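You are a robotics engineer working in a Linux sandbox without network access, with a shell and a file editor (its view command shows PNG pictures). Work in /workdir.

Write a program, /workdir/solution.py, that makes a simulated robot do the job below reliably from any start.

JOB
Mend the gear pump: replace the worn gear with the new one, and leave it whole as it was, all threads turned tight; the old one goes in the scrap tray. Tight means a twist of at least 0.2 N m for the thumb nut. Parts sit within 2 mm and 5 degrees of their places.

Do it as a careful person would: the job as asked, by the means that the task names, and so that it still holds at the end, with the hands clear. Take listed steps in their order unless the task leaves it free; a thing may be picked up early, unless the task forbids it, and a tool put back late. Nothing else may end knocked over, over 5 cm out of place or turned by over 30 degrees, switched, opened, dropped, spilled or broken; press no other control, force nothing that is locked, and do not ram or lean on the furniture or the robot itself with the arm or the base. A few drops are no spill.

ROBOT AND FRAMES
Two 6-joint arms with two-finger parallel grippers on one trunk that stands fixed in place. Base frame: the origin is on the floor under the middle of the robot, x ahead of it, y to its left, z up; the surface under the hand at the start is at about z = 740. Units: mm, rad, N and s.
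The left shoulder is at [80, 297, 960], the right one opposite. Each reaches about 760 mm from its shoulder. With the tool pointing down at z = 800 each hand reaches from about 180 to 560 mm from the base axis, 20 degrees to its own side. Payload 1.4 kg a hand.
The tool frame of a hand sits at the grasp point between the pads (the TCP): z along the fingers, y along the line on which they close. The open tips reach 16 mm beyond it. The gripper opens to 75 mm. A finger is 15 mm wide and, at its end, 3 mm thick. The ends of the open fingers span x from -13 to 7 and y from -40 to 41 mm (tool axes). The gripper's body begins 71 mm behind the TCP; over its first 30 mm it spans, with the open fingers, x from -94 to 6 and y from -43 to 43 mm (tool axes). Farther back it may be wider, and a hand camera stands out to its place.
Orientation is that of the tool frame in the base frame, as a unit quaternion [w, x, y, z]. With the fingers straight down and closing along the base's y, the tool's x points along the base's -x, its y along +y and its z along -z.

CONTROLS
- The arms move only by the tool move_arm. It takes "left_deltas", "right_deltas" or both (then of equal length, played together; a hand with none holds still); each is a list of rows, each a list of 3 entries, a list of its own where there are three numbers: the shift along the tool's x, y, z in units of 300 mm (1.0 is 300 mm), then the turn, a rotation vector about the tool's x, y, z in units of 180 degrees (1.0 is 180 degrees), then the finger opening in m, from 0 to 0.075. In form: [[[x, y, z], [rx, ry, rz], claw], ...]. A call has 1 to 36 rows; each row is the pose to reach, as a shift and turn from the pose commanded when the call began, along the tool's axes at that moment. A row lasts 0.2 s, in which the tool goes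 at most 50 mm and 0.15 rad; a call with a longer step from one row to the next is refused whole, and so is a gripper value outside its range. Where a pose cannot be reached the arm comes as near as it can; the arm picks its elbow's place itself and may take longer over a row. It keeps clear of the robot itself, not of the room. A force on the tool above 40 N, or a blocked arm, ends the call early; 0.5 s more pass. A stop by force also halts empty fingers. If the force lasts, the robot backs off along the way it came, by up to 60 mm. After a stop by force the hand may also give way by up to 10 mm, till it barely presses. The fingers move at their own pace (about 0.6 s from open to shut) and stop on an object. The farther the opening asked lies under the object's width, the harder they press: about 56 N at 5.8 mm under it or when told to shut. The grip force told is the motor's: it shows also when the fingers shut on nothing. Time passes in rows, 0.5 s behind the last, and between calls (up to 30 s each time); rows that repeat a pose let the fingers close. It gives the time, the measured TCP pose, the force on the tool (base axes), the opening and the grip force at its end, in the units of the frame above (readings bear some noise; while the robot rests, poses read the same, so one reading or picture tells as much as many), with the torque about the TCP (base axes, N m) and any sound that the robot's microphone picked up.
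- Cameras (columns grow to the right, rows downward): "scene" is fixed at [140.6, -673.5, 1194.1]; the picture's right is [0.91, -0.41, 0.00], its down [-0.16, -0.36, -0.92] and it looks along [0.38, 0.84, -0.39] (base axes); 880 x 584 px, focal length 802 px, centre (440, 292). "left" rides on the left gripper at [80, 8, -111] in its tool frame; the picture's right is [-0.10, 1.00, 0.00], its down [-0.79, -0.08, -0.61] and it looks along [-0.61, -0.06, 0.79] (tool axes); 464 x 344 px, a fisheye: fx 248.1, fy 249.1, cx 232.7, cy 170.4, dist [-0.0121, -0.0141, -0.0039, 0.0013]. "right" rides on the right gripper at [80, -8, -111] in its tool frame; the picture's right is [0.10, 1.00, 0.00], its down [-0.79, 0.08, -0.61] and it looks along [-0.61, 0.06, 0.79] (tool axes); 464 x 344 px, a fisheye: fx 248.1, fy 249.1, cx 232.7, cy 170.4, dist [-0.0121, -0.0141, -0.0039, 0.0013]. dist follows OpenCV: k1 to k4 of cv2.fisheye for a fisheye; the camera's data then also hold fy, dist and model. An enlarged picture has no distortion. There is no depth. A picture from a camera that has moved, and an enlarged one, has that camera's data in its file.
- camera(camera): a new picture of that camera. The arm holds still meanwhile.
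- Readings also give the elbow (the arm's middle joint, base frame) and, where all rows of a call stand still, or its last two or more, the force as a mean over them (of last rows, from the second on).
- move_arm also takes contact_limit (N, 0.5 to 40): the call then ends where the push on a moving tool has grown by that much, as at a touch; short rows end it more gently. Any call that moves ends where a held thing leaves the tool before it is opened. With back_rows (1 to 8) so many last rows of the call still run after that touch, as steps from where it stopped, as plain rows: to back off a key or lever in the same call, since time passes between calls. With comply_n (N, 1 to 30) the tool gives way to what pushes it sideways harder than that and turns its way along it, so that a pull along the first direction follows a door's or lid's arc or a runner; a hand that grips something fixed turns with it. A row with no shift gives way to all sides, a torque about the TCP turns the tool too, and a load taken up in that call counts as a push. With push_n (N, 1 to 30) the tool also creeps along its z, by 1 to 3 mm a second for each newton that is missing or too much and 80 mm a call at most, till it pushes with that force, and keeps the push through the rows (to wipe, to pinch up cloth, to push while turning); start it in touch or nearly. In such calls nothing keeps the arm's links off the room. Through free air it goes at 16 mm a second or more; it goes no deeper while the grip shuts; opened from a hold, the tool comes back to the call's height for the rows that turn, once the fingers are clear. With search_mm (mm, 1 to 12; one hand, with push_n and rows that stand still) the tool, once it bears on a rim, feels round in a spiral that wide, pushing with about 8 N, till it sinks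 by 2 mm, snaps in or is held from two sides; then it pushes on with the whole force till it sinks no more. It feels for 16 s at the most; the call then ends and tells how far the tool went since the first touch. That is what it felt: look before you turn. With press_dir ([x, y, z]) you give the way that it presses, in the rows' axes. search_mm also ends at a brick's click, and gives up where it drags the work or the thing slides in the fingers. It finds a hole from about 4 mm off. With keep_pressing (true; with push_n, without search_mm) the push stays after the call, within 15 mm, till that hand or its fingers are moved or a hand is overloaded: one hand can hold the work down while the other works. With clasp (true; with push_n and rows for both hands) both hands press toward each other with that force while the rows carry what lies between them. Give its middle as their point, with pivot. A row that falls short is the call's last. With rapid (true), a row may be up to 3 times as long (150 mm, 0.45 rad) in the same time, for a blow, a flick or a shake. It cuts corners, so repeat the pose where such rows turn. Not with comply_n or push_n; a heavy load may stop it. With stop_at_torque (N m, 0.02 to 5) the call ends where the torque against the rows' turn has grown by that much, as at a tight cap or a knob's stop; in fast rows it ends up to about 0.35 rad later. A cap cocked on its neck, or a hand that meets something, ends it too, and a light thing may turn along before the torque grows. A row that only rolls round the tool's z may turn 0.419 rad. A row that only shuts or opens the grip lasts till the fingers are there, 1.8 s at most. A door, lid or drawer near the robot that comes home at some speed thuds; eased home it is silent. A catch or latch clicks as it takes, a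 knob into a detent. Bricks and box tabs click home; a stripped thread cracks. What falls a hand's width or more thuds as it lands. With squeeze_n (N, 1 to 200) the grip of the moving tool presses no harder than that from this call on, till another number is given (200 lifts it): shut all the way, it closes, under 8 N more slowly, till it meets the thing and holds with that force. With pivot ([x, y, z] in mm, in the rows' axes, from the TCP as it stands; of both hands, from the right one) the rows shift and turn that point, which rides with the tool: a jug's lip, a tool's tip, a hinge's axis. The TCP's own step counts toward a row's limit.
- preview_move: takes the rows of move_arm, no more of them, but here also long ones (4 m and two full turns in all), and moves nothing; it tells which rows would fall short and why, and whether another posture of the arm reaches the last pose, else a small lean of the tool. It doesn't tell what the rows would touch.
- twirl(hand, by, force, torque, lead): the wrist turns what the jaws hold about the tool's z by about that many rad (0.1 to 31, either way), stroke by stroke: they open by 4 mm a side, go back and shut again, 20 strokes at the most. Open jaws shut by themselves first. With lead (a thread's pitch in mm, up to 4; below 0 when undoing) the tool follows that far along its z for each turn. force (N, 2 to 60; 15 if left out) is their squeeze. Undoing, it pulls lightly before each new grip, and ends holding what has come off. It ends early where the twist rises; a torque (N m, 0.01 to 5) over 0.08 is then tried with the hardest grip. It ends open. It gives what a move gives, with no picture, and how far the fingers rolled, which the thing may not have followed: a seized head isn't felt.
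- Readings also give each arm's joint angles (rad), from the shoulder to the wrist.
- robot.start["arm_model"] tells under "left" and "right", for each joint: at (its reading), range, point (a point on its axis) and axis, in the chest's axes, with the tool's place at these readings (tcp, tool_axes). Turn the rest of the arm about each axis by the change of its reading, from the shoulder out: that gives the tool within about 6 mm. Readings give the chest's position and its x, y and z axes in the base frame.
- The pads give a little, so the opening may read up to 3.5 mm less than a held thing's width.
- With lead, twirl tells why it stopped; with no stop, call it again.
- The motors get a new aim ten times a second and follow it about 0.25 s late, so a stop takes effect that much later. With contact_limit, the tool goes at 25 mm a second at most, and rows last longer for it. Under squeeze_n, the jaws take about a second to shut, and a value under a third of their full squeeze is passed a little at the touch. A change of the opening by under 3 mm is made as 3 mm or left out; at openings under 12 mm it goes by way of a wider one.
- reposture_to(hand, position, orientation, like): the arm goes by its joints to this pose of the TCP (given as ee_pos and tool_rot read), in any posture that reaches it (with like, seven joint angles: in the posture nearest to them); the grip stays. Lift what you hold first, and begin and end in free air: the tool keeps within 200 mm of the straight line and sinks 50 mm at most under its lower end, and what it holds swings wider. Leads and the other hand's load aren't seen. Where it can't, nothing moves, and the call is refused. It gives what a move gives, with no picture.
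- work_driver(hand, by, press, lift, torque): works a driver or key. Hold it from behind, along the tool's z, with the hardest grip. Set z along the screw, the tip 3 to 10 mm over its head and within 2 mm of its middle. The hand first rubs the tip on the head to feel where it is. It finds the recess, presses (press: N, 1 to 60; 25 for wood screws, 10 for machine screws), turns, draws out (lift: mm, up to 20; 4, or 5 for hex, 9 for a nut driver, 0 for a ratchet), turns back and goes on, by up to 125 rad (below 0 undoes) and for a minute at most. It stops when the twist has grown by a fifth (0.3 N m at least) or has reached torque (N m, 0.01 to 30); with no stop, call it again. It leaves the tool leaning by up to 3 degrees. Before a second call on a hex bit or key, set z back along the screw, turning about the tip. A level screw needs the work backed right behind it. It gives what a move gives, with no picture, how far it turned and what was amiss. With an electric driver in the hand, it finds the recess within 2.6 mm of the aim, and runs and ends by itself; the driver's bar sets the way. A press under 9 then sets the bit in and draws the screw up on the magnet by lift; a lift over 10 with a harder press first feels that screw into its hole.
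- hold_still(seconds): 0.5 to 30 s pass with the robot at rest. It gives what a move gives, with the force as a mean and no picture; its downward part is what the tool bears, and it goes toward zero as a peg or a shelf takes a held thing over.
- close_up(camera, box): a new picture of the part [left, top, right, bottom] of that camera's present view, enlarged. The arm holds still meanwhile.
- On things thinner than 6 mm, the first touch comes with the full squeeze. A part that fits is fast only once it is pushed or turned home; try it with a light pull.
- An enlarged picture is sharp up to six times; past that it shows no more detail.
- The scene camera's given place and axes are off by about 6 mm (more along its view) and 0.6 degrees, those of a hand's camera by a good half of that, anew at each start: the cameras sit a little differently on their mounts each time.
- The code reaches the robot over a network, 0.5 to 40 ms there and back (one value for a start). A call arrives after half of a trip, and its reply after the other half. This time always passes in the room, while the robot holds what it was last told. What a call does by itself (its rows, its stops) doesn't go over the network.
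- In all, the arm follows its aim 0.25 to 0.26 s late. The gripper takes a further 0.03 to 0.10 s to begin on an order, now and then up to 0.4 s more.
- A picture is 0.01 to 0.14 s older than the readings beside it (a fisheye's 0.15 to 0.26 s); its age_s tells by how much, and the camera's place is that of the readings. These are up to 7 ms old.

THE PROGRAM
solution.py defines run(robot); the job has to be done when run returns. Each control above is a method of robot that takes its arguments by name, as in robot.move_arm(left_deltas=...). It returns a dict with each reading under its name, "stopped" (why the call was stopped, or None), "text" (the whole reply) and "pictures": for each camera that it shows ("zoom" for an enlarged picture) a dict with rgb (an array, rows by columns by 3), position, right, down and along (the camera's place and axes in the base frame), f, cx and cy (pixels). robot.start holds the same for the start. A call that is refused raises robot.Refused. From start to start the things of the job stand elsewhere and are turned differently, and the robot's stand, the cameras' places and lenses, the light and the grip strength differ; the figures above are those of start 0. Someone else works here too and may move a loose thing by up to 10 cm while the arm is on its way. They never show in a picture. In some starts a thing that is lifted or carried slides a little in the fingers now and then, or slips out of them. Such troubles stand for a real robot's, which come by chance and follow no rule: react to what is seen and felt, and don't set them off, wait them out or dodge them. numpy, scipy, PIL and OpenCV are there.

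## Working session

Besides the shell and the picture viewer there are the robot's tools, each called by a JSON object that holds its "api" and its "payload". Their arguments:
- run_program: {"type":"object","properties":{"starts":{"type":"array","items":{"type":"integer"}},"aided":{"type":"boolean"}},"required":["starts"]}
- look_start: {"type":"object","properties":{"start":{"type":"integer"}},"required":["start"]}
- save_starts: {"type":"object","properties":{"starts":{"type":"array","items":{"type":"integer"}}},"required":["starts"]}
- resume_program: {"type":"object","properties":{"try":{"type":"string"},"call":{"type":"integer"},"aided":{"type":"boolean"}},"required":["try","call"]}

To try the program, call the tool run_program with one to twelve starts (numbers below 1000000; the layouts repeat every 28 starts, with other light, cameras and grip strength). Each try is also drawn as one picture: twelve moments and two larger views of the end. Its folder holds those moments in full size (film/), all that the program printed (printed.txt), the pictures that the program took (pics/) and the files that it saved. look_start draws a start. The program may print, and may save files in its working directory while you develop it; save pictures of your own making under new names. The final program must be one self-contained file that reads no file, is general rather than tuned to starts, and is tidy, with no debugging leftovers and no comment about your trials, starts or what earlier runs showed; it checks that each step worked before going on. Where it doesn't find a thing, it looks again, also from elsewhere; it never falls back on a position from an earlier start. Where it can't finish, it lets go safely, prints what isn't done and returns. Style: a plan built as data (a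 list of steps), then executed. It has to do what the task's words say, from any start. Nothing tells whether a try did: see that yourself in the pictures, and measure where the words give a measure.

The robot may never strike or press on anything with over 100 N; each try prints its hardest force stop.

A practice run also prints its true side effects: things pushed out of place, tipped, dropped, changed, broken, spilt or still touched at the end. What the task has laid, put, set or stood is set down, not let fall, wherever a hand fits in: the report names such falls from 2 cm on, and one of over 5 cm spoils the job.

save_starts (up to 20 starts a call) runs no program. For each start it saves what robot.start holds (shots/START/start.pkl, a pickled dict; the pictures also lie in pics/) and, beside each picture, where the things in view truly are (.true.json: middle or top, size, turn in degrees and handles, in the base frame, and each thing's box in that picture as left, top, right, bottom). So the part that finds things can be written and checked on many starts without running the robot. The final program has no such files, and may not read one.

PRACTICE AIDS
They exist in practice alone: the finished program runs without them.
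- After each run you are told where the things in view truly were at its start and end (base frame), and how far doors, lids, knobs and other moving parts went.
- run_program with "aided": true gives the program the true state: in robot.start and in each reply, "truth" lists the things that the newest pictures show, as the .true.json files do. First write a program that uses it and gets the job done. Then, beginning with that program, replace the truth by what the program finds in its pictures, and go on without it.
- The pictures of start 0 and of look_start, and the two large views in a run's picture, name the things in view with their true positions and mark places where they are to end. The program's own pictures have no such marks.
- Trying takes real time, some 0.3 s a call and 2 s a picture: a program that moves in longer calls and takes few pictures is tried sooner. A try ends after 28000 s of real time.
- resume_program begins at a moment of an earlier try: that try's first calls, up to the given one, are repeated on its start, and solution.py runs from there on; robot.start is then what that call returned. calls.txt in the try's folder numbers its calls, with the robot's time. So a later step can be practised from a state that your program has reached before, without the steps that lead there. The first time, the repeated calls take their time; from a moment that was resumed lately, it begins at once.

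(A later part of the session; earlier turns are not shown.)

View /workdir/runs/002_start0/pics/001_zoom.png

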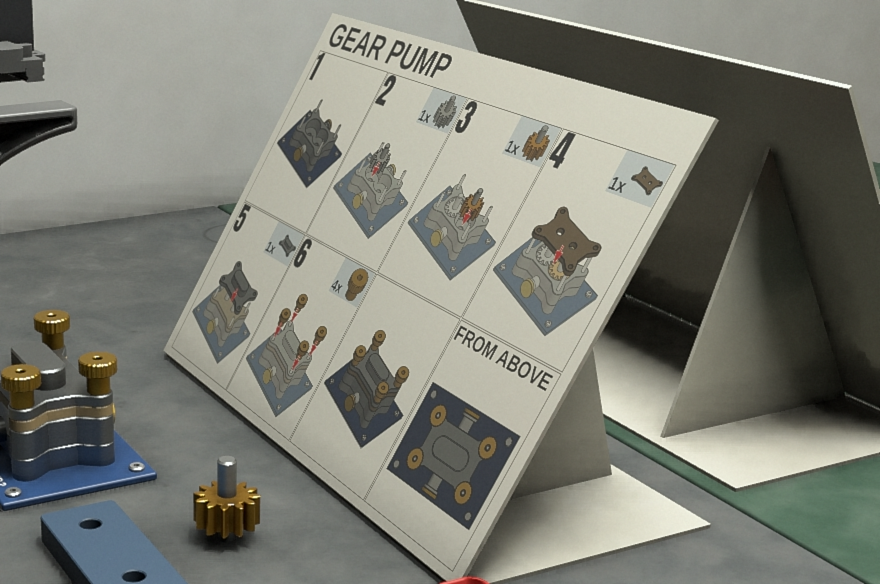

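View /workdir/runs/002_start0/pics/002_zoom.png

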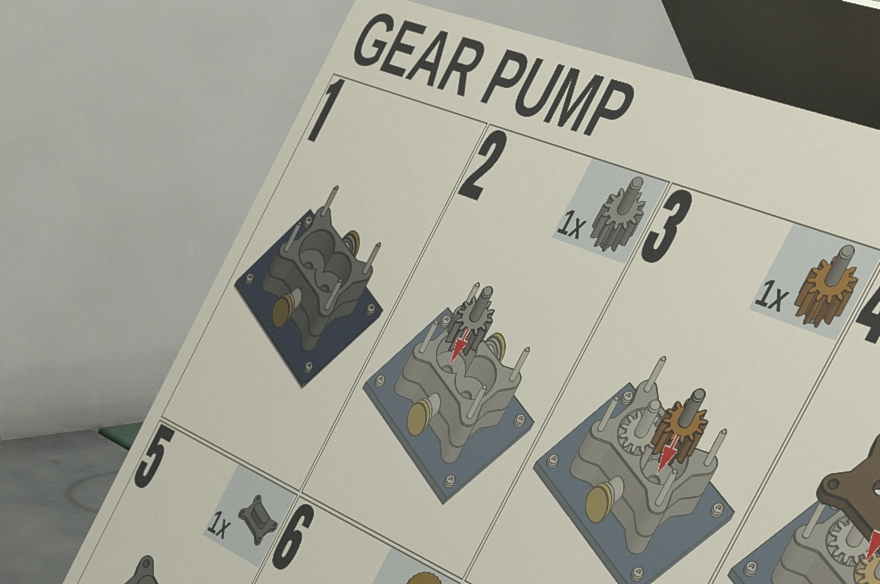

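View /workdir/runs/002_start0/pics/003_zoom.png

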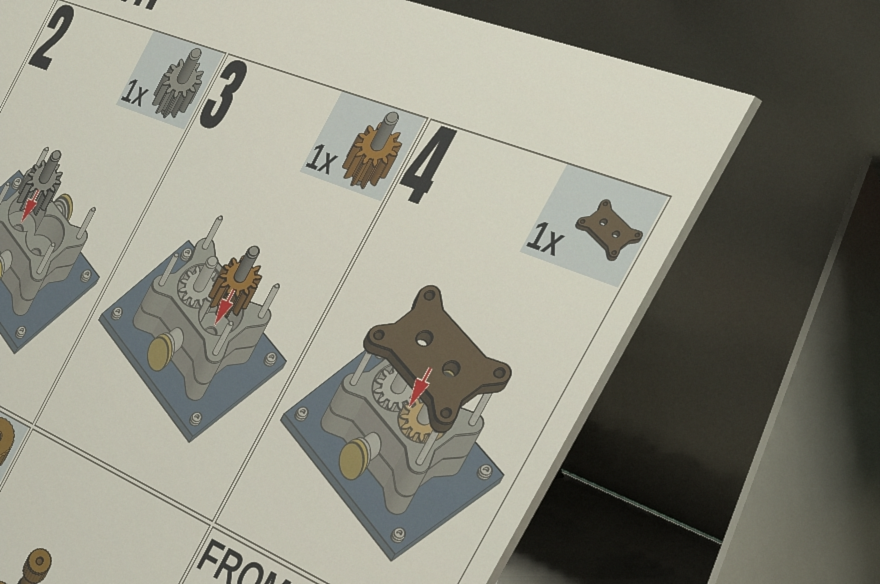

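View /workdir/runs/002_start0/pics/004_zoom.png

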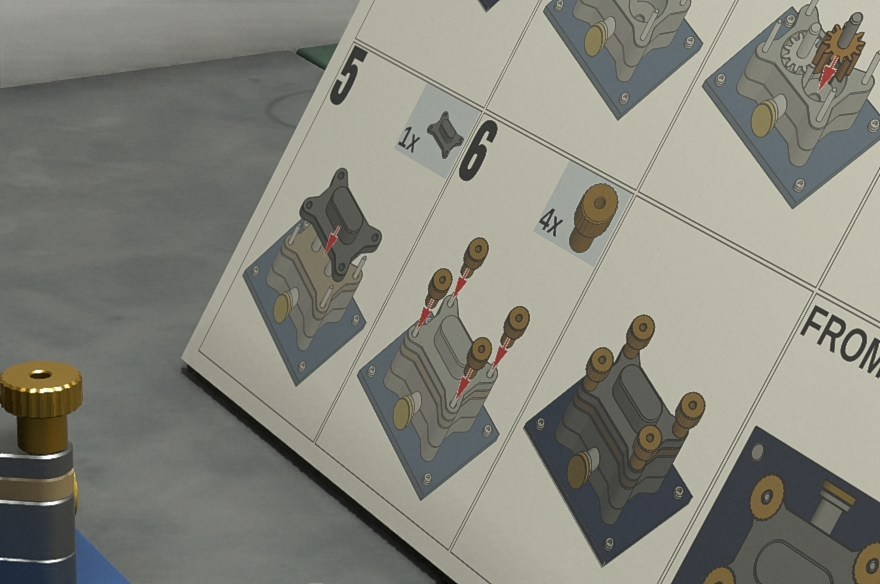

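View /workdir/runs/002_start0/pics/006_zoom.png

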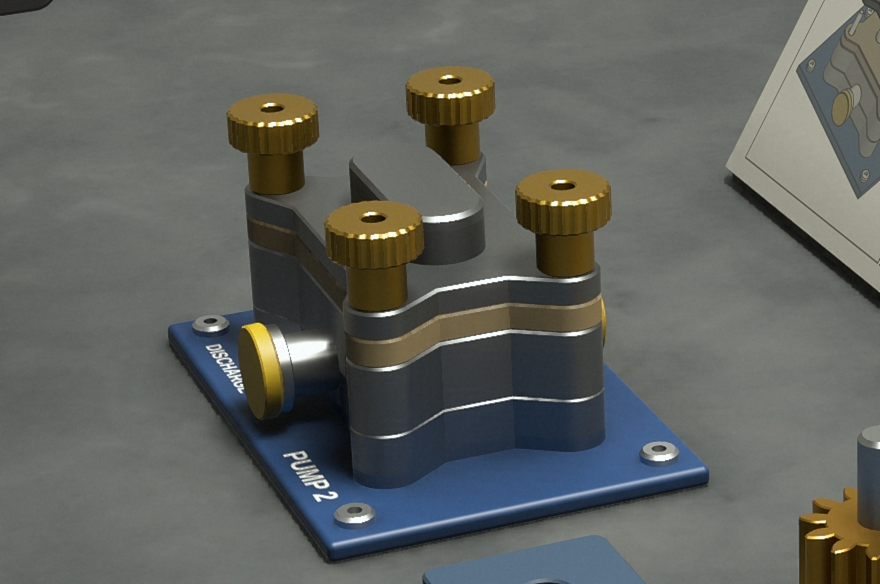

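View /workdir/runs/002_start0/pics/007_zoom.png

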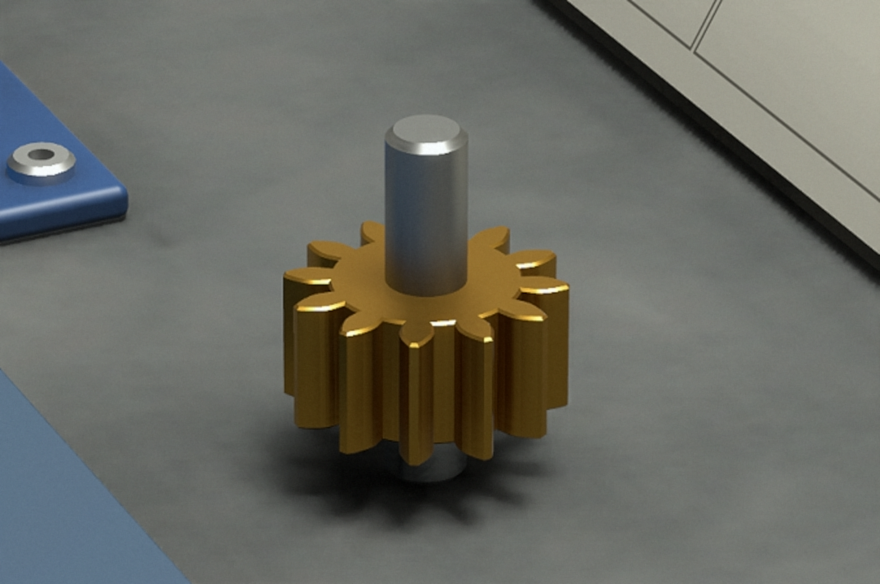

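```bash
cd /workdir; ls shots/1 shots/1/pics; python3 - <<'E'
import pickle, json, numpy as np
from PIL import Image
for s in range(20):
    d=pickle.load(open(f'shots/{s}/start.pkl','rb'))
    t=json.load(open(f'shots/{s}/pics/000_scene.true.json'))
    if s==0: print(t); print(d.keys())
    print('---',s, d['left_ee_pos'], d['right_ee_pos'], d['pictures']['scene']['position'], d['pictures']['scene']['along'], d['pictures']['scene']['f'], d['chest position'])
    ts=t if isinstance(t,list) else t['things']
    for o in ts:
        print('   ',o['name'],o.get('centre',o.get('top')),o['size'],o['yaw'],o.get('foot_top_z'))
ims=[Image.open(f'shots/{s}/pics/000_scene.png').resize((586,389)) for s in range(20)]
for k in range(0,20,9):
    M=Image.new('RGB',(586*3,389*3))
    for i,im in enumerate(ims[k:k+9]): M.paste(im,((i%3)*586,(i//3)*389))
    M.save(f'/tmp/m{k}.png')
E
```

```text
shots/1:
pics
start.pkl

shots/1/pics:
000_left.json
000_left.png
000_left.true.json
000_right.json
000_right.png
000_right.true.json
000_scene.json
000_scene.png
000_scene.true.json
{'time_s': 0.0, 'things': [{'name': 'new gear', 'centre': [500.0, 56.0, 768.0], 'size': [42.0, 42.0, 55.0], 'yaw': -120.0, 'tilt': 0, 'foot_top_z': [740.0, 795.0], 'box': [440, 320, 477, 367]}, {'name': 'beige wear plate', 'centre': [438.0, 230.0, 786.0], 'size': [111.0, 73.0, 8.0], 'yaw': -90.0, 'tilt': 0, 'foot_top_z': [782.0, 790.0], 'box': [317, 273, 396, 307]}, {'name': 'pump cover', 'centre': [438.0, 230.0, 801.0], 'size': [111.0, 73.0, 22.0], 'yaw': -90.0, 'tilt': 0, 'foot_top_z': [790.0, 812.0], 'box': [316, 257, 396, 301]}, {'name': 'thumb nut', 'centre': [411.0, 276.0, 810.0], 'size': [26.0, 26.0, 24.0], 'yaw': -90.0, 'tilt': 0, 'foot_top_z': [798.0, 822.0], 'box': [312, 246, 333, 268]}, {'name': 'thumb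 nut', 'centre': [465.0, 276.0, 810.0], 'size': [26.0, 26.0, 24.0], 'yaw': -90.0, 'tilt': 0, 'foot_top_z': [798.0, 822.0], 'box': [352, 240, 372, 262]}, {'name': 'thumb nut', 'centre': [411.0, 184.0, 810.0], 'size': [26.0, 26.0, 24.0], 'yaw': -90.0, 'tilt': 0, 'foot_top_z': [798.0, 822.0], 'box': [334, 270, 356, 294]}, {'name': 'thumb nut', 'centre': [465.0, 184.0, 810.0], 'size': [26.0, 26.0, 24.0], 'yaw': -90.0, 'tilt': 0, 'foot_top_z': [798.0, 822.0], 'box': [377, 263, 398, 287]}, {'name': 'scrap', 'top': [538.0, -150.0, 744.0], 'size': [124.0, 94.0], 'yaw': -90.0}, {'name': 'gear holder', 'centre': [418.0, 10.0, 749.0], 'size': [190.0, 50.0, 18.0], 'yaw': -90.0, 'tilt': 0, 'foot_top_z': [740.0, 758.0], 'box': [356, 344, 468, 453]}, {'name': 'scrap tray', 'centre': [538.0, -150.0, 754.0], 'size': [130.0, 100.0, 28.0], 'yaw': -90.0, 'tilt': 0, 'foot_top_z': [740.0, 768.0], 'box': [513, 386, 675, 501]}, {'name': 'leaflet', 'centre': [685.0, 147.0, 873.0], 'size': [420.0, 193.0, 265.0], 'yaw': -90.0, 'tilt': 0, 'foot_top_z': [740.0, 1005.0], 'box': [424, 77, 727, 391]}]}
dict_keys(['stopped', 'text', 't', 'left_ee_pos', 'left_tool_rot', 'left_force', 'left_torque', 'left_gripper_width', 'left_finger_force', 'left_joint angles', 'left_elbow', 'right_ee_pos', 'right_tool_rot', 'right_force', 'right_torque', 'right_gripper_width', 'right_finger_force', 'right_joint angles', 'right_elbow', 'chest position', 'chest axes', 'pictures', 'arm_model'])
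--- 0 [294.3, 264.1, 984.2] [272.5, 9.0, 984.3] [ 140.6 -673.5 1194.1] [ 0.3814  0.8369 -0.3926] 802.3 [0.0, 0.1, 959.9]
    new gear [500.0, 56.0, 768.0] [42.0, 42.0, 55.0] -120.0 [740.0, 795.0]
    beige wear plate [438.0, 230.0, 786.0] [111.0, 73.0, 8.0] -90.0 [782.0, 790.0]
    pump cover [438.0, 230.0, 801.0] [111.0, 73.0, 22.0] -90.0 [790.0, 812.0]
    thumb nut [411.0, 276.0, 810.0] [26.0, 26.0, 24.0] -90.0 [798.0, 822.0]
    thumb nut [465.0, 276.0, 810.0] [26.0, 26.0, 24.0] -90.0 [798.0, 822.0]
    thumb nut [411.0, 184.0, 810.0] [26.0, 26.0, 24.0] -90.0 [798.0, 822.0]
    thumb nut [465.0, 184.0, 810.0] [26.0, 26.0, 24.0] -90.0 [798.0, 822.0]
    scrap [538.0, -150.0, 744.0] [124.0, 94.0] -90.0 None
    gear holder [418.0, 10.0, 749.0] [190.0, 50.0, 18.0] -90.0 [740.0, 758.0]
    scrap tray [538.0, -150.0, 754.0] [130.0, 100.0, 28.0] -90.0 [740.0, 768.0]
    leaflet [685.0, 147.0, 873.0] [420.0, 193.0, 265.0] -90.0 [740.0, 1005.0]
--- 1 [311.3, 243.8, 1020.3] [273.2, -2.8, 984.8] [ 190.6 -507.7 1415.9] [ 0.4167  0.6734 -0.6106] 729.5 [0.1, -0.0, 960.2]
    new gear [437.0, 202.0, 768.0] [42.0, 42.0, 55.0] -20.0 [740.0, 795.0]
    beige wear plate [538.0, 230.0, 786.0] [111.0, 73.0, 8.0] -90.0 [782.0, 790.0]
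    pump cover [538.0, 230.0, 801.0] [111.0, 73.0, 22.0] -90.0 [790.0, 812.0]
    thumb nut [511.0, 276.0, 810.0] [26.0, 26.0, 24.0] -90.0 [798.0, 822.0]
    thumb nut [565.0, 276.0, 810.0] [26.0, 26.0, 24.0] -90.0 [798.0, 822.0]
    thumb nut [511.0, 184.0, 810.0] [26.0, 26.0, 24.0] -90.0 [798.0, 822.0]
    thumb nut [565.0, 184.0, 810.0] [26.0, 26.0, 24.0] -90.0 [798.0, 822.0]
    scrap [638.0, -150.0, 744.0] [124.0, 94.0] -90.0 None
    gear holder [518.0, 10.0, 749.0] [190.0, 50.0, 18.0] -90.0 [740.0, 758.0]
--- 2 [294.0, 263.0, 984.8] [269.6, -50.0, 984.8] [ 193.2 -624.1 1844.6] [ 0.2541  0.5514 -0.7946] 802.3 [0.0, 0.0, 960.0]
    new gear [591.0, 17.0, 768.0] [42.0, 42.0, 55.0] 73.0 [740.0, 795.0]
    beige wear plate [538.0, 180.0, 786.0] [111.0, 73.0, 8.0] -90.0 [782.0, 790.0]
    pump cover [538.0, 180.0, 801.0] [111.0, 73.0, 22.0] -90.0 [790.0, 812.0]
    thumb nut [511.0, 226.0, 810.0] [26.0, 26.0, 24.0] -90.0 [798.0, 822.0]
    thumb nut [565.0, 226.0, 810.0] [26.0, 26.0, 24.0] -90.0 [798.0, 822.0]
    thumb nut [511.0, 134.0, 810.0] [26.0, 26.0, 24.0] -90.0 [798.0, 822.0]
    thumb nut [565.0, 134.0, 810.0] [26.0, 26.0, 24.0] -90.0 [798.0, 822.0]
    scrap [638.0, -200.0, 744.0] [124.0, 94.0] -90.0 None
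    gear holder [518.0, -40.0, 749.0] [190.0, 50.0, 18.0] -90.0 [740.0, 758.0]
--- 3 [254.1, 301.7, 984.3] [273.4, -1.2, 984.0] [ 240.5  205.  1681.9] [ 0.275  -0.0631 -0.9594] 709.7 [0.2, -0.2, 960.2]
    new gear [341.0, 135.0, 768.0] [42.0, 42.0, 55.0] -134.0 [740.0, 795.0]
    beige wear plate [488.0, 230.0, 786.0] [111.0, 73.0, 8.0] -90.0 [782.0, 790.0]
    pump cover [488.0, 230.0, 801.0] [111.0, 73.0, 22.0] -90.0 [790.0, 812.0]
    thumb nut [461.0, 276.0, 810.0] [26.0, 26.0, 24.0] -90.0 [798.0, 822.0]
    thumb nut [515.0, 276.0, 810.0] [26.0, 26.0, 24.0] -90.0 [798.0, 822.0]
    thumb nut [461.0, 184.0, 810.0] [26.0, 26.0, 24.0] -90.0 [798.0, 822.0]
    thumb nut [515.0, 184.0, 810.0] [26.0, 26.0, 24.0] -90.0 [798.0, 822.0]
    scrap [570.0, 57.0, 744.0] [124.0, 94.0] 98.0 None
    gear holder [468.0, 10.0, 749.0] [190.0, 50.0, 18.0] -90.0 [740.0, 758.0]
    scrap tray [570.0, 57.0, 754.0] [130.0, 100.0, 28.0] 98.0 [740.0, 768.0]
--- 4 [237.1, 487.4, 995.0] [267.3, -50.4, 984.1] [ -91.7 -790.2 1650.3] [ 0.432   0.6667 -0.6074] 802.3 [-0.2, 0.1, 960.0]
    new gear [446.0, -186.0, 768.0] [42.0, 42.0, 55.0] -23.0 [740.0, 795.0]
    beige wear plate [538.0, 130.0, 786.0] [111.0, 73.0, 8.0] -90.0 [782.0, 790.0]
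    pump cover [538.0, 130.0, 801.0] [111.0, 73.0, 22.0] -90.0 [790.0, 812.0]
    thumb nut [511.0, 176.0, 810.0] [26.0, 26.0, 24.0] -90.0 [798.0, 822.0]
    thumb nut [565.0, 176.0, 810.0] [26.0, 26.0, 24.0] -90.0 [798.0, 822.0]
    thumb nut [511.0, 84.0, 810.0] [26.0, 26.0, 24.0] -90.0 [798.0, 822.0]
    thumb nut [565.0, 84.0, 810.0] [26.0, 26.0, 24.0] -90.0 [798.0, 822.0]
    scrap [638.0, -250.0, 744.0] [124.0, 94.0] -90.0 None
    gear holder [518.0, -90.0, 749.0] [190.0, 50.0, 18.0] -90.0 [740.0, 758.0]
--- 5 [320.8, 231.2, 1009.2] [267.6, -50.8, 984.5] [ 328.1 -495.9 1482.9] [ 0.3243  0.6124 -0.721 ] 753.8 [-0.1, 0.0, 960.0]
    new gear [453.0, -130.0, 768.0] [42.0, 42.0, 55.0] 123.0 [740.0, 795.0]
    beige wear plate [538.0, 130.0, 786.0] [111.0, 73.0, 8.0] -90.0 [782.0, 790.0]
    pump cover [538.0, 130.0, 801.0] [111.0, 73.0, 22.0] -90.0 [790.0, 812.0]
    thumb nut [511.0, 176.0, 810.0] [26.0, 26.0, 24.0] -90.0 [798.0, 822.0]
    thumb nut [565.0, 176.0, 810.0] [26.0, 26.0, 24.0] -90.0 [798.0, 822.0]
    thumb nut [511.0, 84.0, 810.0] [26.0, 26.0, 24.0] -90.0 [798.0, 822.0]
    thumb nut [565.0, 84.0, 810.0] [26.0, 26.0, 24.0] -90.0 [798.0, 822.0]
    scrap [617.0, -112.0, 744.0] [124.0, 94.0] -101.0 None
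    gear holder [518.0, -90.0, 749.0] [190.0, 50.0, 18.0] -90.0 [740.0, 758.0]
    scrap tray [617.0, -112.0, 754.0] [130.0, 100.0, 28.0] -101.0 [740.0, 768.0]
--- 6 [326.0, 223.0, 984.9] [264.1, -65.7, 984.7] [  95.8  -61.7 1718.3] [ 0.3996  0.1155 -0.9094] 802.3 [0.2, -0.2, 960.0]
    new gear [555.0, 65.0, 768.0] [42.0, 42.0, 55.0] 100.0 [740.0, 795.0]
    beige wear plate [438.0, 180.0, 786.0] [111.0, 73.0, 8.0] -90.0 [782.0, 790.0]
    pump cover [438.0, 180.0, 801.0] [111.0, 73.0, 22.0] -90.0 [790.0, 812.0]
    thumb nut [411.0, 226.0, 810.0] [26.0, 26.0, 24.0] -90.0 [798.0, 822.0]
    thumb nut [465.0, 226.0, 810.0] [26.0, 26.0, 24.0] -90.0 [798.0, 822.0]
    thumb nut [411.0, 134.0, 810.0] [26.0, 26.0, 24.0] -90.0 [798.0, 822.0]
    thumb nut [465.0, 134.0, 810.0] [26.0, 26.0, 24.0] -90.0 [798.0, 822.0]
    scrap [538.0, -200.0, 744.0] [124.0, 94.0] -90.0 None
    gear holder [418.0, -40.0, 749.0] [190.0, 50.0, 18.0] -90.0 [740.0, 758.0]
    scrap tray [538.0, -200.0, 754.0] [130.0, 100.0, 28.0] -90.0 [740.0, 768.0]
    leaflet [718.0, 160.0, 873.0] [420.0, 193.0, 265.0] -91.0 [740.0, 1005.0]
--- 7 [338.2, 347.3, 985.0] [271.7, -5.2, 985.5] [-109.5  607.2 1373.2] [ 0.6366 -0.5363 -0.5542] 802.3 [0.1, 0.0, 959.9]
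    new gear [288.0, 190.0, 759.0] [42.0, 42.0, 55.0] 2.0 [723.0, 795.0]
    beige wear plate [438.0, 280.0, 786.0] [111.0, 73.0, 8.0] -90.0 [782.0, 790.0]
    pump cover [438.0, 280.0, 801.0] [111.0, 73.0, 22.0] -90.0 [790.0, 812.0]
    thumb nut [411.0, 326.0, 810.0] [26.0, 26.0, 24.0] -90.0 [798.0, 822.0]
    thumb nut [465.0, 326.0, 810.0] [26.0, 26.0, 24.0] -90.0 [798.0, 822.0]
    thumb nut [411.0, 234.0, 810.0] [26.0, 26.0, 24.0] -90.0 [798.0, 822.0]
    thumb nut [465.0, 234.0, 810.0] [26.0, 26.0, 24.0] -90.0 [798.0, 822.0]
    scrap [538.0, -100.0, 744.0] [124.0, 94.0] -90.0 None
    gear holder [368.0, 74.0, 749.0] [190.0, 50.0, 18.0] -89.0 [740.0, 758.0]
    leaflet [650.0, 286.0, 873.0] [420.0, 193.0, 265.0] -82.0 [740.0, 1005.0]
    scrap tray [538.0, -100.0, 754.0] [130.0, 100.0, 28.0] -90.0 [740.0, 768.0]
--- 8 [300.6, 255.6, 984.0] [268.5, -45.2, 985.5] [  55.2 -710.8 1189.8] [ 0.3462  0.8631 -0.3676] 772.3 [-0.0, -0.2, 960.0]
    new gear [268.0, 235.0, 768.0] [42.0, 42.0, 55.0] -164.0 [740.0, 795.0]
    beige wear plate [388.0, 180.0, 786.0] [111.0, 73.0, 8.0] -90.0 [782.0, 790.0]
    pump cover [388.0, 180.0, 801.0] [111.0, 73.0, 22.0] -90.0 [790.0, 812.0]
    thumb nut [361.0, 226.0, 810.0] [26.0, 26.0, 24.0] -90.0 [798.0, 822.0]
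    thumb nut [415.0, 226.0, 810.0] [26.0, 26.0, 24.0] -90.0 [798.0, 822.0]
    thumb nut [361.0, 134.0, 810.0] [26.0, 26.0, 24.0] -90.0 [798.0, 822.0]
    thumb nut [415.0, 134.0, 810.0] [26.0, 26.0, 24.0] -90.0 [798.0, 822.0]
    scrap [488.0, -200.0, 744.0] [124.0, 94.0] -90.0 None
    gear holder [368.0, -40.0, 749.0] [190.0, 50.0, 18.0] -90.0 [740.0, 758.0]
    scrap tray [488.0, -200.0, 754.0] [130.0, 100.0, 28.0] -90.0 [740.0, 768.0]
    leaflet [608.0, 106.0, 873.0] [420.0, 193.0, 265.0] -92.0 [740.0, 1005.0]
--- 9 [301.6, 141.1, 984.7] [265.8, -65.2, 984.3] [ 316.6 -640.5 1445.6] [ 0.1861  0.7265 -0.6615] 724.0 [-0.2, 0.0, 960.0]
    new gear [384.0, -228.0, 768.0] [42.0, 42.0, 55.0] 108.0 [740.0, 795.0]
    beige wear plate [488.0, 80.0, 786.0] [111.0, 73.0, 8.0] -90.0 [782.0, 790.0]
    pump cover [488.0, 80.0, 801.0] [111.0, 73.0, 22.0] -90.0 [790.0, 812.0]
    thumb nut [461.0, 126.0, 810.0] [26.0, 26.0, 24.0] -90.0 [798.0, 822.0]
    thumb nut [515.0, 126.0, 810.0] [26.0, 26.0, 24.0] -90.0 [798.0, 822.0]
    thumb nut [461.0, 34.0, 810.0] [26.0, 26.0, 24.0] -90.0 [798.0, 822.0]
    thumb nut [515.0, 34.0, 810.0] [26.0, 26.0, 24.0] -90.0 [798.0, 822.0]
    scrap [575.0, -135.0, 744.0] [124.0, 94.0] 91.0 None
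    gear holder [468.0, -140.0, 749.0] [190.0, 50.0, 18.0] -90.0 [740.0, 758.0]
    scrap tray [575.0, -135.0, 754.0] [130.0, 100.0, 28.0] 91.0 [740.0, 768.0]
--- 10 [302.8, 252.1, 984.2] [269.7, -38.2, 1008.0] [ 207.2  566.3 1475.6] [ 0.4251 -0.619  -0.6604] 802.3 [0.2, 0.2, 960.1]
    new gear [525.0, -28.0, 759.0] [42.0, 42.0, 55.0] 147.0 [723.0, 795.0]
    beige wear plate [538.0, 180.0, 786.0] [111.0, 73.0, 8.0] -90.0 [782.0, 790.0]
    pump cover [538.0, 180.0, 801.0] [111.0, 73.0, 22.0] -90.0 [790.0, 812.0]
    thumb nut [511.0, 226.0, 810.0] [26.0, 26.0, 24.0] -90.0 [798.0, 822.0]
    thumb nut [565.0, 226.0, 810.0] [26.0, 26.0, 24.0] -90.0 [798.0, 822.0]
    thumb nut [511.0, 134.0, 810.0] [26.0, 26.0, 24.0] -90.0 [798.0, 822.0]
    thumb nut [565.0, 134.0, 810.0] [26.0, 26.0, 24.0] -90.0 [798.0, 822.0]
    scrap [638.0, -200.0, 744.0] [124.0, 94.0] -90.0 None
    gear holder [443.0, -11.0, 749.0] [190.0, 50.0, 18.0] -92.0 [740.0, 758.0]
--- 11 [302.2, 254.4, 984.5] [272.7, -1.7, 984.9] [ 232.5 -596.9 1368.7] [ 0.3055  0.7739 -0.5548] 713.9 [-0.1, -0.0, 960.0]
    new gear [639.0, 52.0, 768.0] [42.0, 42.0, 55.0] 165.0 [740.0, 795.0]
    beige wear plate [538.0, 230.0, 786.0] [111.0, 73.0, 8.0] -90.0 [782.0, 790.0]
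    pump cover [538.0, 230.0, 801.0] [111.0, 73.0, 22.0] -90.0 [790.0, 812.0]
    thumb nut [511.0, 276.0, 810.0] [26.0, 26.0, 24.0] -90.0 [798.0, 822.0]
    thumb nut [565.0, 276.0, 810.0] [26.0, 26.0, 24.0] -90.0 [798.0, 822.0]
    thumb nut [511.0, 184.0, 810.0] [26.0, 26.0, 24.0] -90.0 [798.0, 822.0]
    thumb nut [565.0, 184.0, 810.0] [26.0, 26.0, 24.0] -90.0 [798.0, 822.0]
    scrap [638.0, -150.0, 744.0] [124.0, 94.0] -90.0 None
    gear holder [518.0, 10.0, 749.0] [190.0, 50.0, 18.0] -90.0 [740.0, 758.0]
--- 12 [299.5, 257.7, 1024.1] [270.0, -44.3, 984.8] [ 122.4  -89.  1664.7] [ 0.4065  0.1511 -0.9011] 802.3 [0.1, 0.1, 960.0]
    new gear [405.0, -205.0, 768.0] [42.0, 42.0, 55.0] -75.0 [740.0, 795.0]
    beige wear plate [488.0, 180.0, 786.0] [111.0, 73.0, 8.0] -90.0 [782.0, 790.0]
    pump cover [488.0, 180.0, 801.0] [111.0, 73.0, 22.0] -90.0 [790.0, 812.0]
    thumb nut [461.0, 226.0, 810.0] [26.0, 26.0, 24.0] -90.0 [798.0, 822.0]
    thumb nut [515.0, 226.0, 810.0] [26.0, 26.0, 24.0] -90.0 [798.0, 822.0]
    thumb nut [461.0, 134.0, 810.0] [26.0, 26.0, 24.0] -90.0 [798.0, 822.0]
    thumb nut [515.0, 134.0, 810.0] [26.0, 26.0, 24.0] -90.0 [798.0, 822.0]
    scrap [588.0, -200.0, 744.0] [124.0, 94.0] -90.0 None
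    gear holder [468.0, -40.0, 749.0] [190.0, 50.0, 18.0] -90.0 [740.0, 758.0]
    scrap tray [588.0, -200.0, 754.0] [130.0, 100.0, 28.0] -90.0 [740.0, 768.0]
    leaflet [678.0, 134.0, 873.0] [420.0, 193.0, 265.0] -89.0 [740.0, 1005.0]
--- 13 [276.6, 281.7, 984.0] [272.1, -11.1, 984.6] [ 156.1  613.3 1510.3] [ 0.4829 -0.5601 -0.6732] 802.3 [-0.1, 0.1, 960.2]
    new gear [423.0, 179.0, 759.0] [42.0, 42.0, 55.0] 15.0 [719.0, 798.0]
    beige wear plate [538.0, 230.0, 786.0] [111.0, 73.0, 8.0] -90.0 [782.0, 790.0]
    pump cover [538.0, 230.0, 801.0] [111.0, 73.0, 22.0] -90.0 [790.0, 812.0]
    thumb nut [511.0, 276.0, 810.0] [26.0, 26.0, 24.0] -90.0 [798.0, 822.0]
    thumb nut [565.0, 276.0, 810.0] [26.0, 26.0, 24.0] -90.0 [798.0, 822.0]
    thumb nut [511.0, 184.0, 810.0] [26.0, 26.0, 24.0] -90.0 [798.0, 822.0]
    thumb nut [565.0, 184.0, 810.0] [26.0, 26.0, 24.0] -90.0 [798.0, 822.0]
    scrap [638.0, -150.0, 744.0] [124.0, 94.0] -90.0 None
    gear holder [406.0, 27.0, 749.0] [190.0, 50.0, 18.0] -98.0 [740.0, 758.0]
--- 14 [299.0, 386.8, 984.5] [271.3, 25.1, 984.6] [ 156.1  -93.5 1681.2] [ 0.2854  0.279  -0.9169] 802.3 [-0.0, 0.2, 960.2]
    new gear [283.0, 145.0, 768.0] [42.0, 42.0, 55.0] -27.0 [740.0, 795.0]
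    beige wear plate [388.0, 280.0, 786.0] [111.0, 73.0, 8.0] -90.0 [782.0, 790.0]
    pump cover [388.0, 280.0, 801.0] [111.0, 73.0, 22.0] -90.0 [790.0, 812.0]
    thumb nut [361.0, 326.0, 810.0] [26.0, 26.0, 24.0] -90.0 [798.0, 822.0]
    thumb nut [415.0, 326.0, 810.0] [26.0, 26.0, 24.0] -90.0 [798.0, 822.0]
    thumb nut [361.0, 234.0, 810.0] [26.0, 26.0, 24.0] -90.0 [798.0, 822.0]
    thumb nut [415.0, 234.0, 810.0] [26.0, 26.0, 24.0] -90.0 [798.0, 822.0]
    scrap [488.0, -100.0, 744.0] [124.0, 94.0] -90.0 None
    gear holder [368.0, 60.0, 749.0] [190.0, 50.0, 18.0] -90.0 [740.0, 758.0]
    scrap tray [488.0, -100.0, 754.0] [130.0, 100.0, 28.0] -90.0 [740.0, 768.0]
    leaflet [597.0, 271.0, 873.0] [420.0, 193.0, 265.0] -74.0 [740.0, 1005.0]
--- 15 [313.2, 453.7, 984.4] [397.4, -300.3, 883.8] [  20.7   29.1 2058.1] [ 0.3072  0.0551 -0.9501] 802.3 [0.1, 0.1, 960.2]
    new gear [298.0, 132.0, 768.0] [42.0, 42.0, 55.0] 128.0 [740.0, 795.0]
    beige wear plate [438.0, 280.0, 786.0] [111.0, 73.0, 8.0] -90.0 [782.0, 790.0]
    pump cover [438.0, 280.0, 801.0] [111.0, 73.0, 22.0] -90.0 [790.0, 812.0]
    thumb nut [411.0, 326.0, 810.0] [26.0, 26.0, 24.0] -90.0 [798.0, 822.0]
    thumb nut [465.0, 326.0, 810.0] [26.0, 26.0, 24.0] -90.0 [798.0, 822.0]
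    thumb nut [411.0, 234.0, 810.0] [26.0, 26.0, 24.0] -90.0 [798.0, 822.0]
    thumb nut [465.0, 234.0, 810.0] [26.0, 26.0, 24.0] -90.0 [798.0, 822.0]
    scrap [538.0, -100.0, 744.0] [124.0, 94.0] -90.0 None
    green plug [477.0, -412.0, 747.0] [14.0, 14.0, 70.0] -90.0 [740.0, 754.0]Traceback (most recent call last):
  File "<stdin>", line 10, in <module>
KeyError: 'size'
```

View /tmp/m0.png

```text
The path /tmp/m0.png does not exist. Please provide a valid path.
```

{"api": "save_starts", "payload": {"starts": [20,21,22,23,24,25,26,27]}}

```text
shots/20: start.pkl, pics/000_scene.true.json, pics/000_right.true.json, pics/000_left.true.json
shots/21: start.pkl, pics/000_scene.true.json, pics/000_right.true.json, pics/000_left.true.json
shots/22: start.pkl, pics/000_scene.true.json, pics/000_right.true.json, pics/000_left.true.json
shots/23: start.pkl, pics/000_scene.true.json, pics/000_right.true.json, pics/000_left.true.json
shots/24: start.pkl, pics/000_scene.true.json, pics/000_right.true.json, pics/000_left.true.json
shots/25: start.pkl, pics/000_scene.true.json, pics/000_right.true.json, pics/000_left.true.json
shots/26: start.pkl, pics/000_scene.true.json, pics/000_right.true.json, pics/000_left.true.json
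shots/27: start.pkl, pics/000_scene.true.json, pics/000_right.true.json, pics/000_left.true.json
```

```bash
cd /workdir; python3 - <<'E'
import pickle, json, numpy as np
from PIL import Image, ImageDraw
for s in range(28):
    d=pickle.load(open(f'shots/{s}/start.pkl','rb'))
    ob={}
    for c in ['scene','left','right']:
        for o in json.load(open(f'shots/{s}/pics/000_{c}.true.json'))['things']:
            ob[o['name']]=o
    out=f'{s:2d} L{np.round(d["left_ee_pos"]).astype(int).tolist()} R{np.round(d["right_ee_pos"]).astype(int).tolist()}'
    for n in ['pump cover','new gear','gear holder','scrap tray','leaflet']:
        o=ob.get(n)
        if o: out+=f' | {n.split()[-1]} {[int(v) for v in o["centre"]]} {o["yaw"]:.0f}'+(f' t{o["tilt"]}' if o['tilt'] else '')
    print(out, [n for n in ob if n not in ['pump cover','new gear','gear holder','scrap tray','leaflet','thumb nut','scrap','beige wear plate']])
ims=[Image.open(f'shots/{s}/pics/000_scene.png').resize((586,389)) for s in range(28)]
for k in range(0,28,9):
    M=Image.new('RGB',(586*3,389*3))
    for i,im in enumerate(ims[k:k+9]):
        ImageDraw.Draw(im).text((5,5),str(k+i),fill='yellow'); M.paste(im,((i%3)*586,(i//3)*389))
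    M.save(f'/tmp/m{k}.png')
E
```

```text
 0 L[294, 264, 984] R[272, 9, 984] | cover [438, 230, 801] -90 | gear [500, 56, 768] -120 | holder [418, 10, 749] -90 | tray [538, -150, 754] -90 | leaflet [685, 147, 873] -90 []
 1 L[311, 244, 1020] R[273, -3, 985] | cover [538, 230, 801] -90 | gear [437, 202, 768] -20 | holder [518, 10, 749] -90 []
 2 L[294, 263, 985] R[270, -50, 985] | cover [538, 180, 801] -90 | gear [591, 17, 768] 73 | holder [518, -40, 749] -90 []
 3 L[254, 302, 984] R[273, -1, 984] | cover [488, 230, 801] -90 | gear [341, 135, 768] -134 | holder [468, 10, 749] -90 | tray [570, 57, 754] 98 []
 4 L[237, 487, 995] R[267, -50, 984] | cover [538, 130, 801] -90 | gear [446, -186, 768] -23 | holder [518, -90, 749] -90 []
 5 L[321, 231, 1009] R[268, -51, 984] | cover [538, 130, 801] -90 | gear [453, -130, 768] 123 | holder [518, -90, 749] -90 | tray [617, -112, 754] -101 []
 6 L[326, 223, 985] R[264, -66, 985] | cover [438, 180, 801] -90 | gear [555, 65, 768] 100 | holder [418, -40, 749] -90 | tray [538, -200, 754] -90 | leaflet [718, 160, 873] -91 []
 7 L[338, 347, 985] R[272, -5, 986] | cover [438, 280, 801] -90 | gear [288, 190, 759] 2 t121 | holder [368, 74, 749] -89 | tray [538, -100, 754] -90 | leaflet [650, 286, 873] -82 []
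 8 L[301, 256, 984] R[268, -45, 986] | cover [388, 180, 801] -90 | gear [268, 235, 768] -164 | holder [368, -40, 749] -90 | tray [488, -200, 754] -90 | leaflet [608, 106, 873] -92 []
 9 L[302, 141, 985] R[266, -65, 984] | cover [488, 80, 801] -90 | gear [384, -228, 768] 108 | holder [468, -140, 749] -90 | tray [575, -135, 754] 91 []
10 L[303, 252, 984] R[270, -38, 1008] | cover [538, 180, 801] -90 | gear [525, -28, 759] 147 t121 | holder [443, -11, 749] -92 []
11 L[302, 254, 984] R[273, -2, 985] | cover [538, 230, 801] -90 | gear [639, 52, 768] 165 | holder [518, 10, 749] -90 []
12 L[300, 258, 1024] R[270, -44, 985] | cover [488, 180, 801] -90 | gear [405, -205, 768] -75 | holder [468, -40, 749] -90 | tray [588, -200, 754] -90 | leaflet [678, 134, 873] -89 []
13 L[277, 282, 984] R[272, -11, 985] | cover [538, 230, 801] -90 | gear [423, 179, 759] 15 t121 | holder [406, 27, 749] -98 []
14 L[299, 387, 984] R[271, 25, 985] | cover [388, 280, 801] -90 | gear [283, 145, 768] -27 | holder [368, 60, 749] -90 | tray [488, -100, 754] -90 | leaflet [597, 271, 873] -74 []
15 L[313, 454, 984] R[397, -300, 884] | cover [438, 280, 801] -90 | gear [298, 132, 768] 128 | holder [418, 60, 749] -90 | tray [538, -100, 754] -90 | leaflet [636, 200, 873] -84 ['green plug', 'green lead', 'yellow plug']
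16 L[345, 307, 984] R[271, -20, 985] | cover [438, 180, 801] -90 | gear [549, 27, 768] -121 | holder [418, -40, 749] -90 | tray [538, -200, 754] -90 | leaflet [709, 99, 873] -88 []
17 L[285, 272, 984] R[271, -25, 1007] | cover [488, 230, 801] -90 | gear [571, 81, 768] 83 | holder [468, 10, 749] -90 | tray [588, -150, 754] -90 []
18 L[325, 224, 984] R[267, -58, 985] | cover [538, 130, 801] -90 | gear [612, -96, 759] -142 t121 | holder [528, -96, 749] -79 []
19 L[312, 440, 984] R[274, 0, 985] | cover [438, 280, 801] -90 | gear [501, 140, 768] -162 | holder [418, 60, 749] -90 | tray [538, -100, 754] -90 []
20 L[272, 286, 984] R[270, -4, 984] | cover [488, 230, 801] -90 | gear [386, 133, 768] -87 | holder [468, 10, 749] -90 | tray [588, -150, 754] -90 []
21 L[307, 248, 985] R[264, -74, 985] | cover [488, 130, 801] -90 | gear [521, -256, 768] 71 | holder [468, -90, 749] -90 | tray [581, -98, 754] 109 []
22 L[289, 169, 1025] R[264, -70, 985] | cover [538, 130, 801] -90 | gear [434, -24, 759] 75 t121 | holder [489, -84, 749] -128 []
23 L[322, 229, 984] R[268, -53, 984] | cover [438, 180, 801] -90 | gear [464, -16, 765] 11 t38 | holder [391, -36, 749] -119 | tray [538, -200, 754] -90 | leaflet [638, 159, 873] -80 []
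24 L[310, 278, 984] R[271, -27, 985] | cover [488, 180, 801] -90 | gear [337, 111, 765] -163 t38 | holder [350, -11, 749] -90 | tray [588, -200, 754] -90 | leaflet [700, 115, 873] -107 []
25 L[350, 230, 984] R[261, -80, 1013] | cover [488, 130, 801] -90 | gear [597, -161, 768] -21 | holder [468, -90, 749] -90 | tray [576, -47, 754] -88 []
26 L[293, 306, 985] R[269, -38, 985] | cover [538, 230, 801] -90 | gear [449, 104, 768] 80 | holder [518, 10, 749] -90 []
27 L[277, 281, 984] R[273, 1, 984] | cover [438, 230, 801] -90 | gear [342, 123, 768] -56 | holder [418, 10, 749] -90 | tray [538, -150, 754] -90 | leaflet [682, 179, 873] -79 []
```

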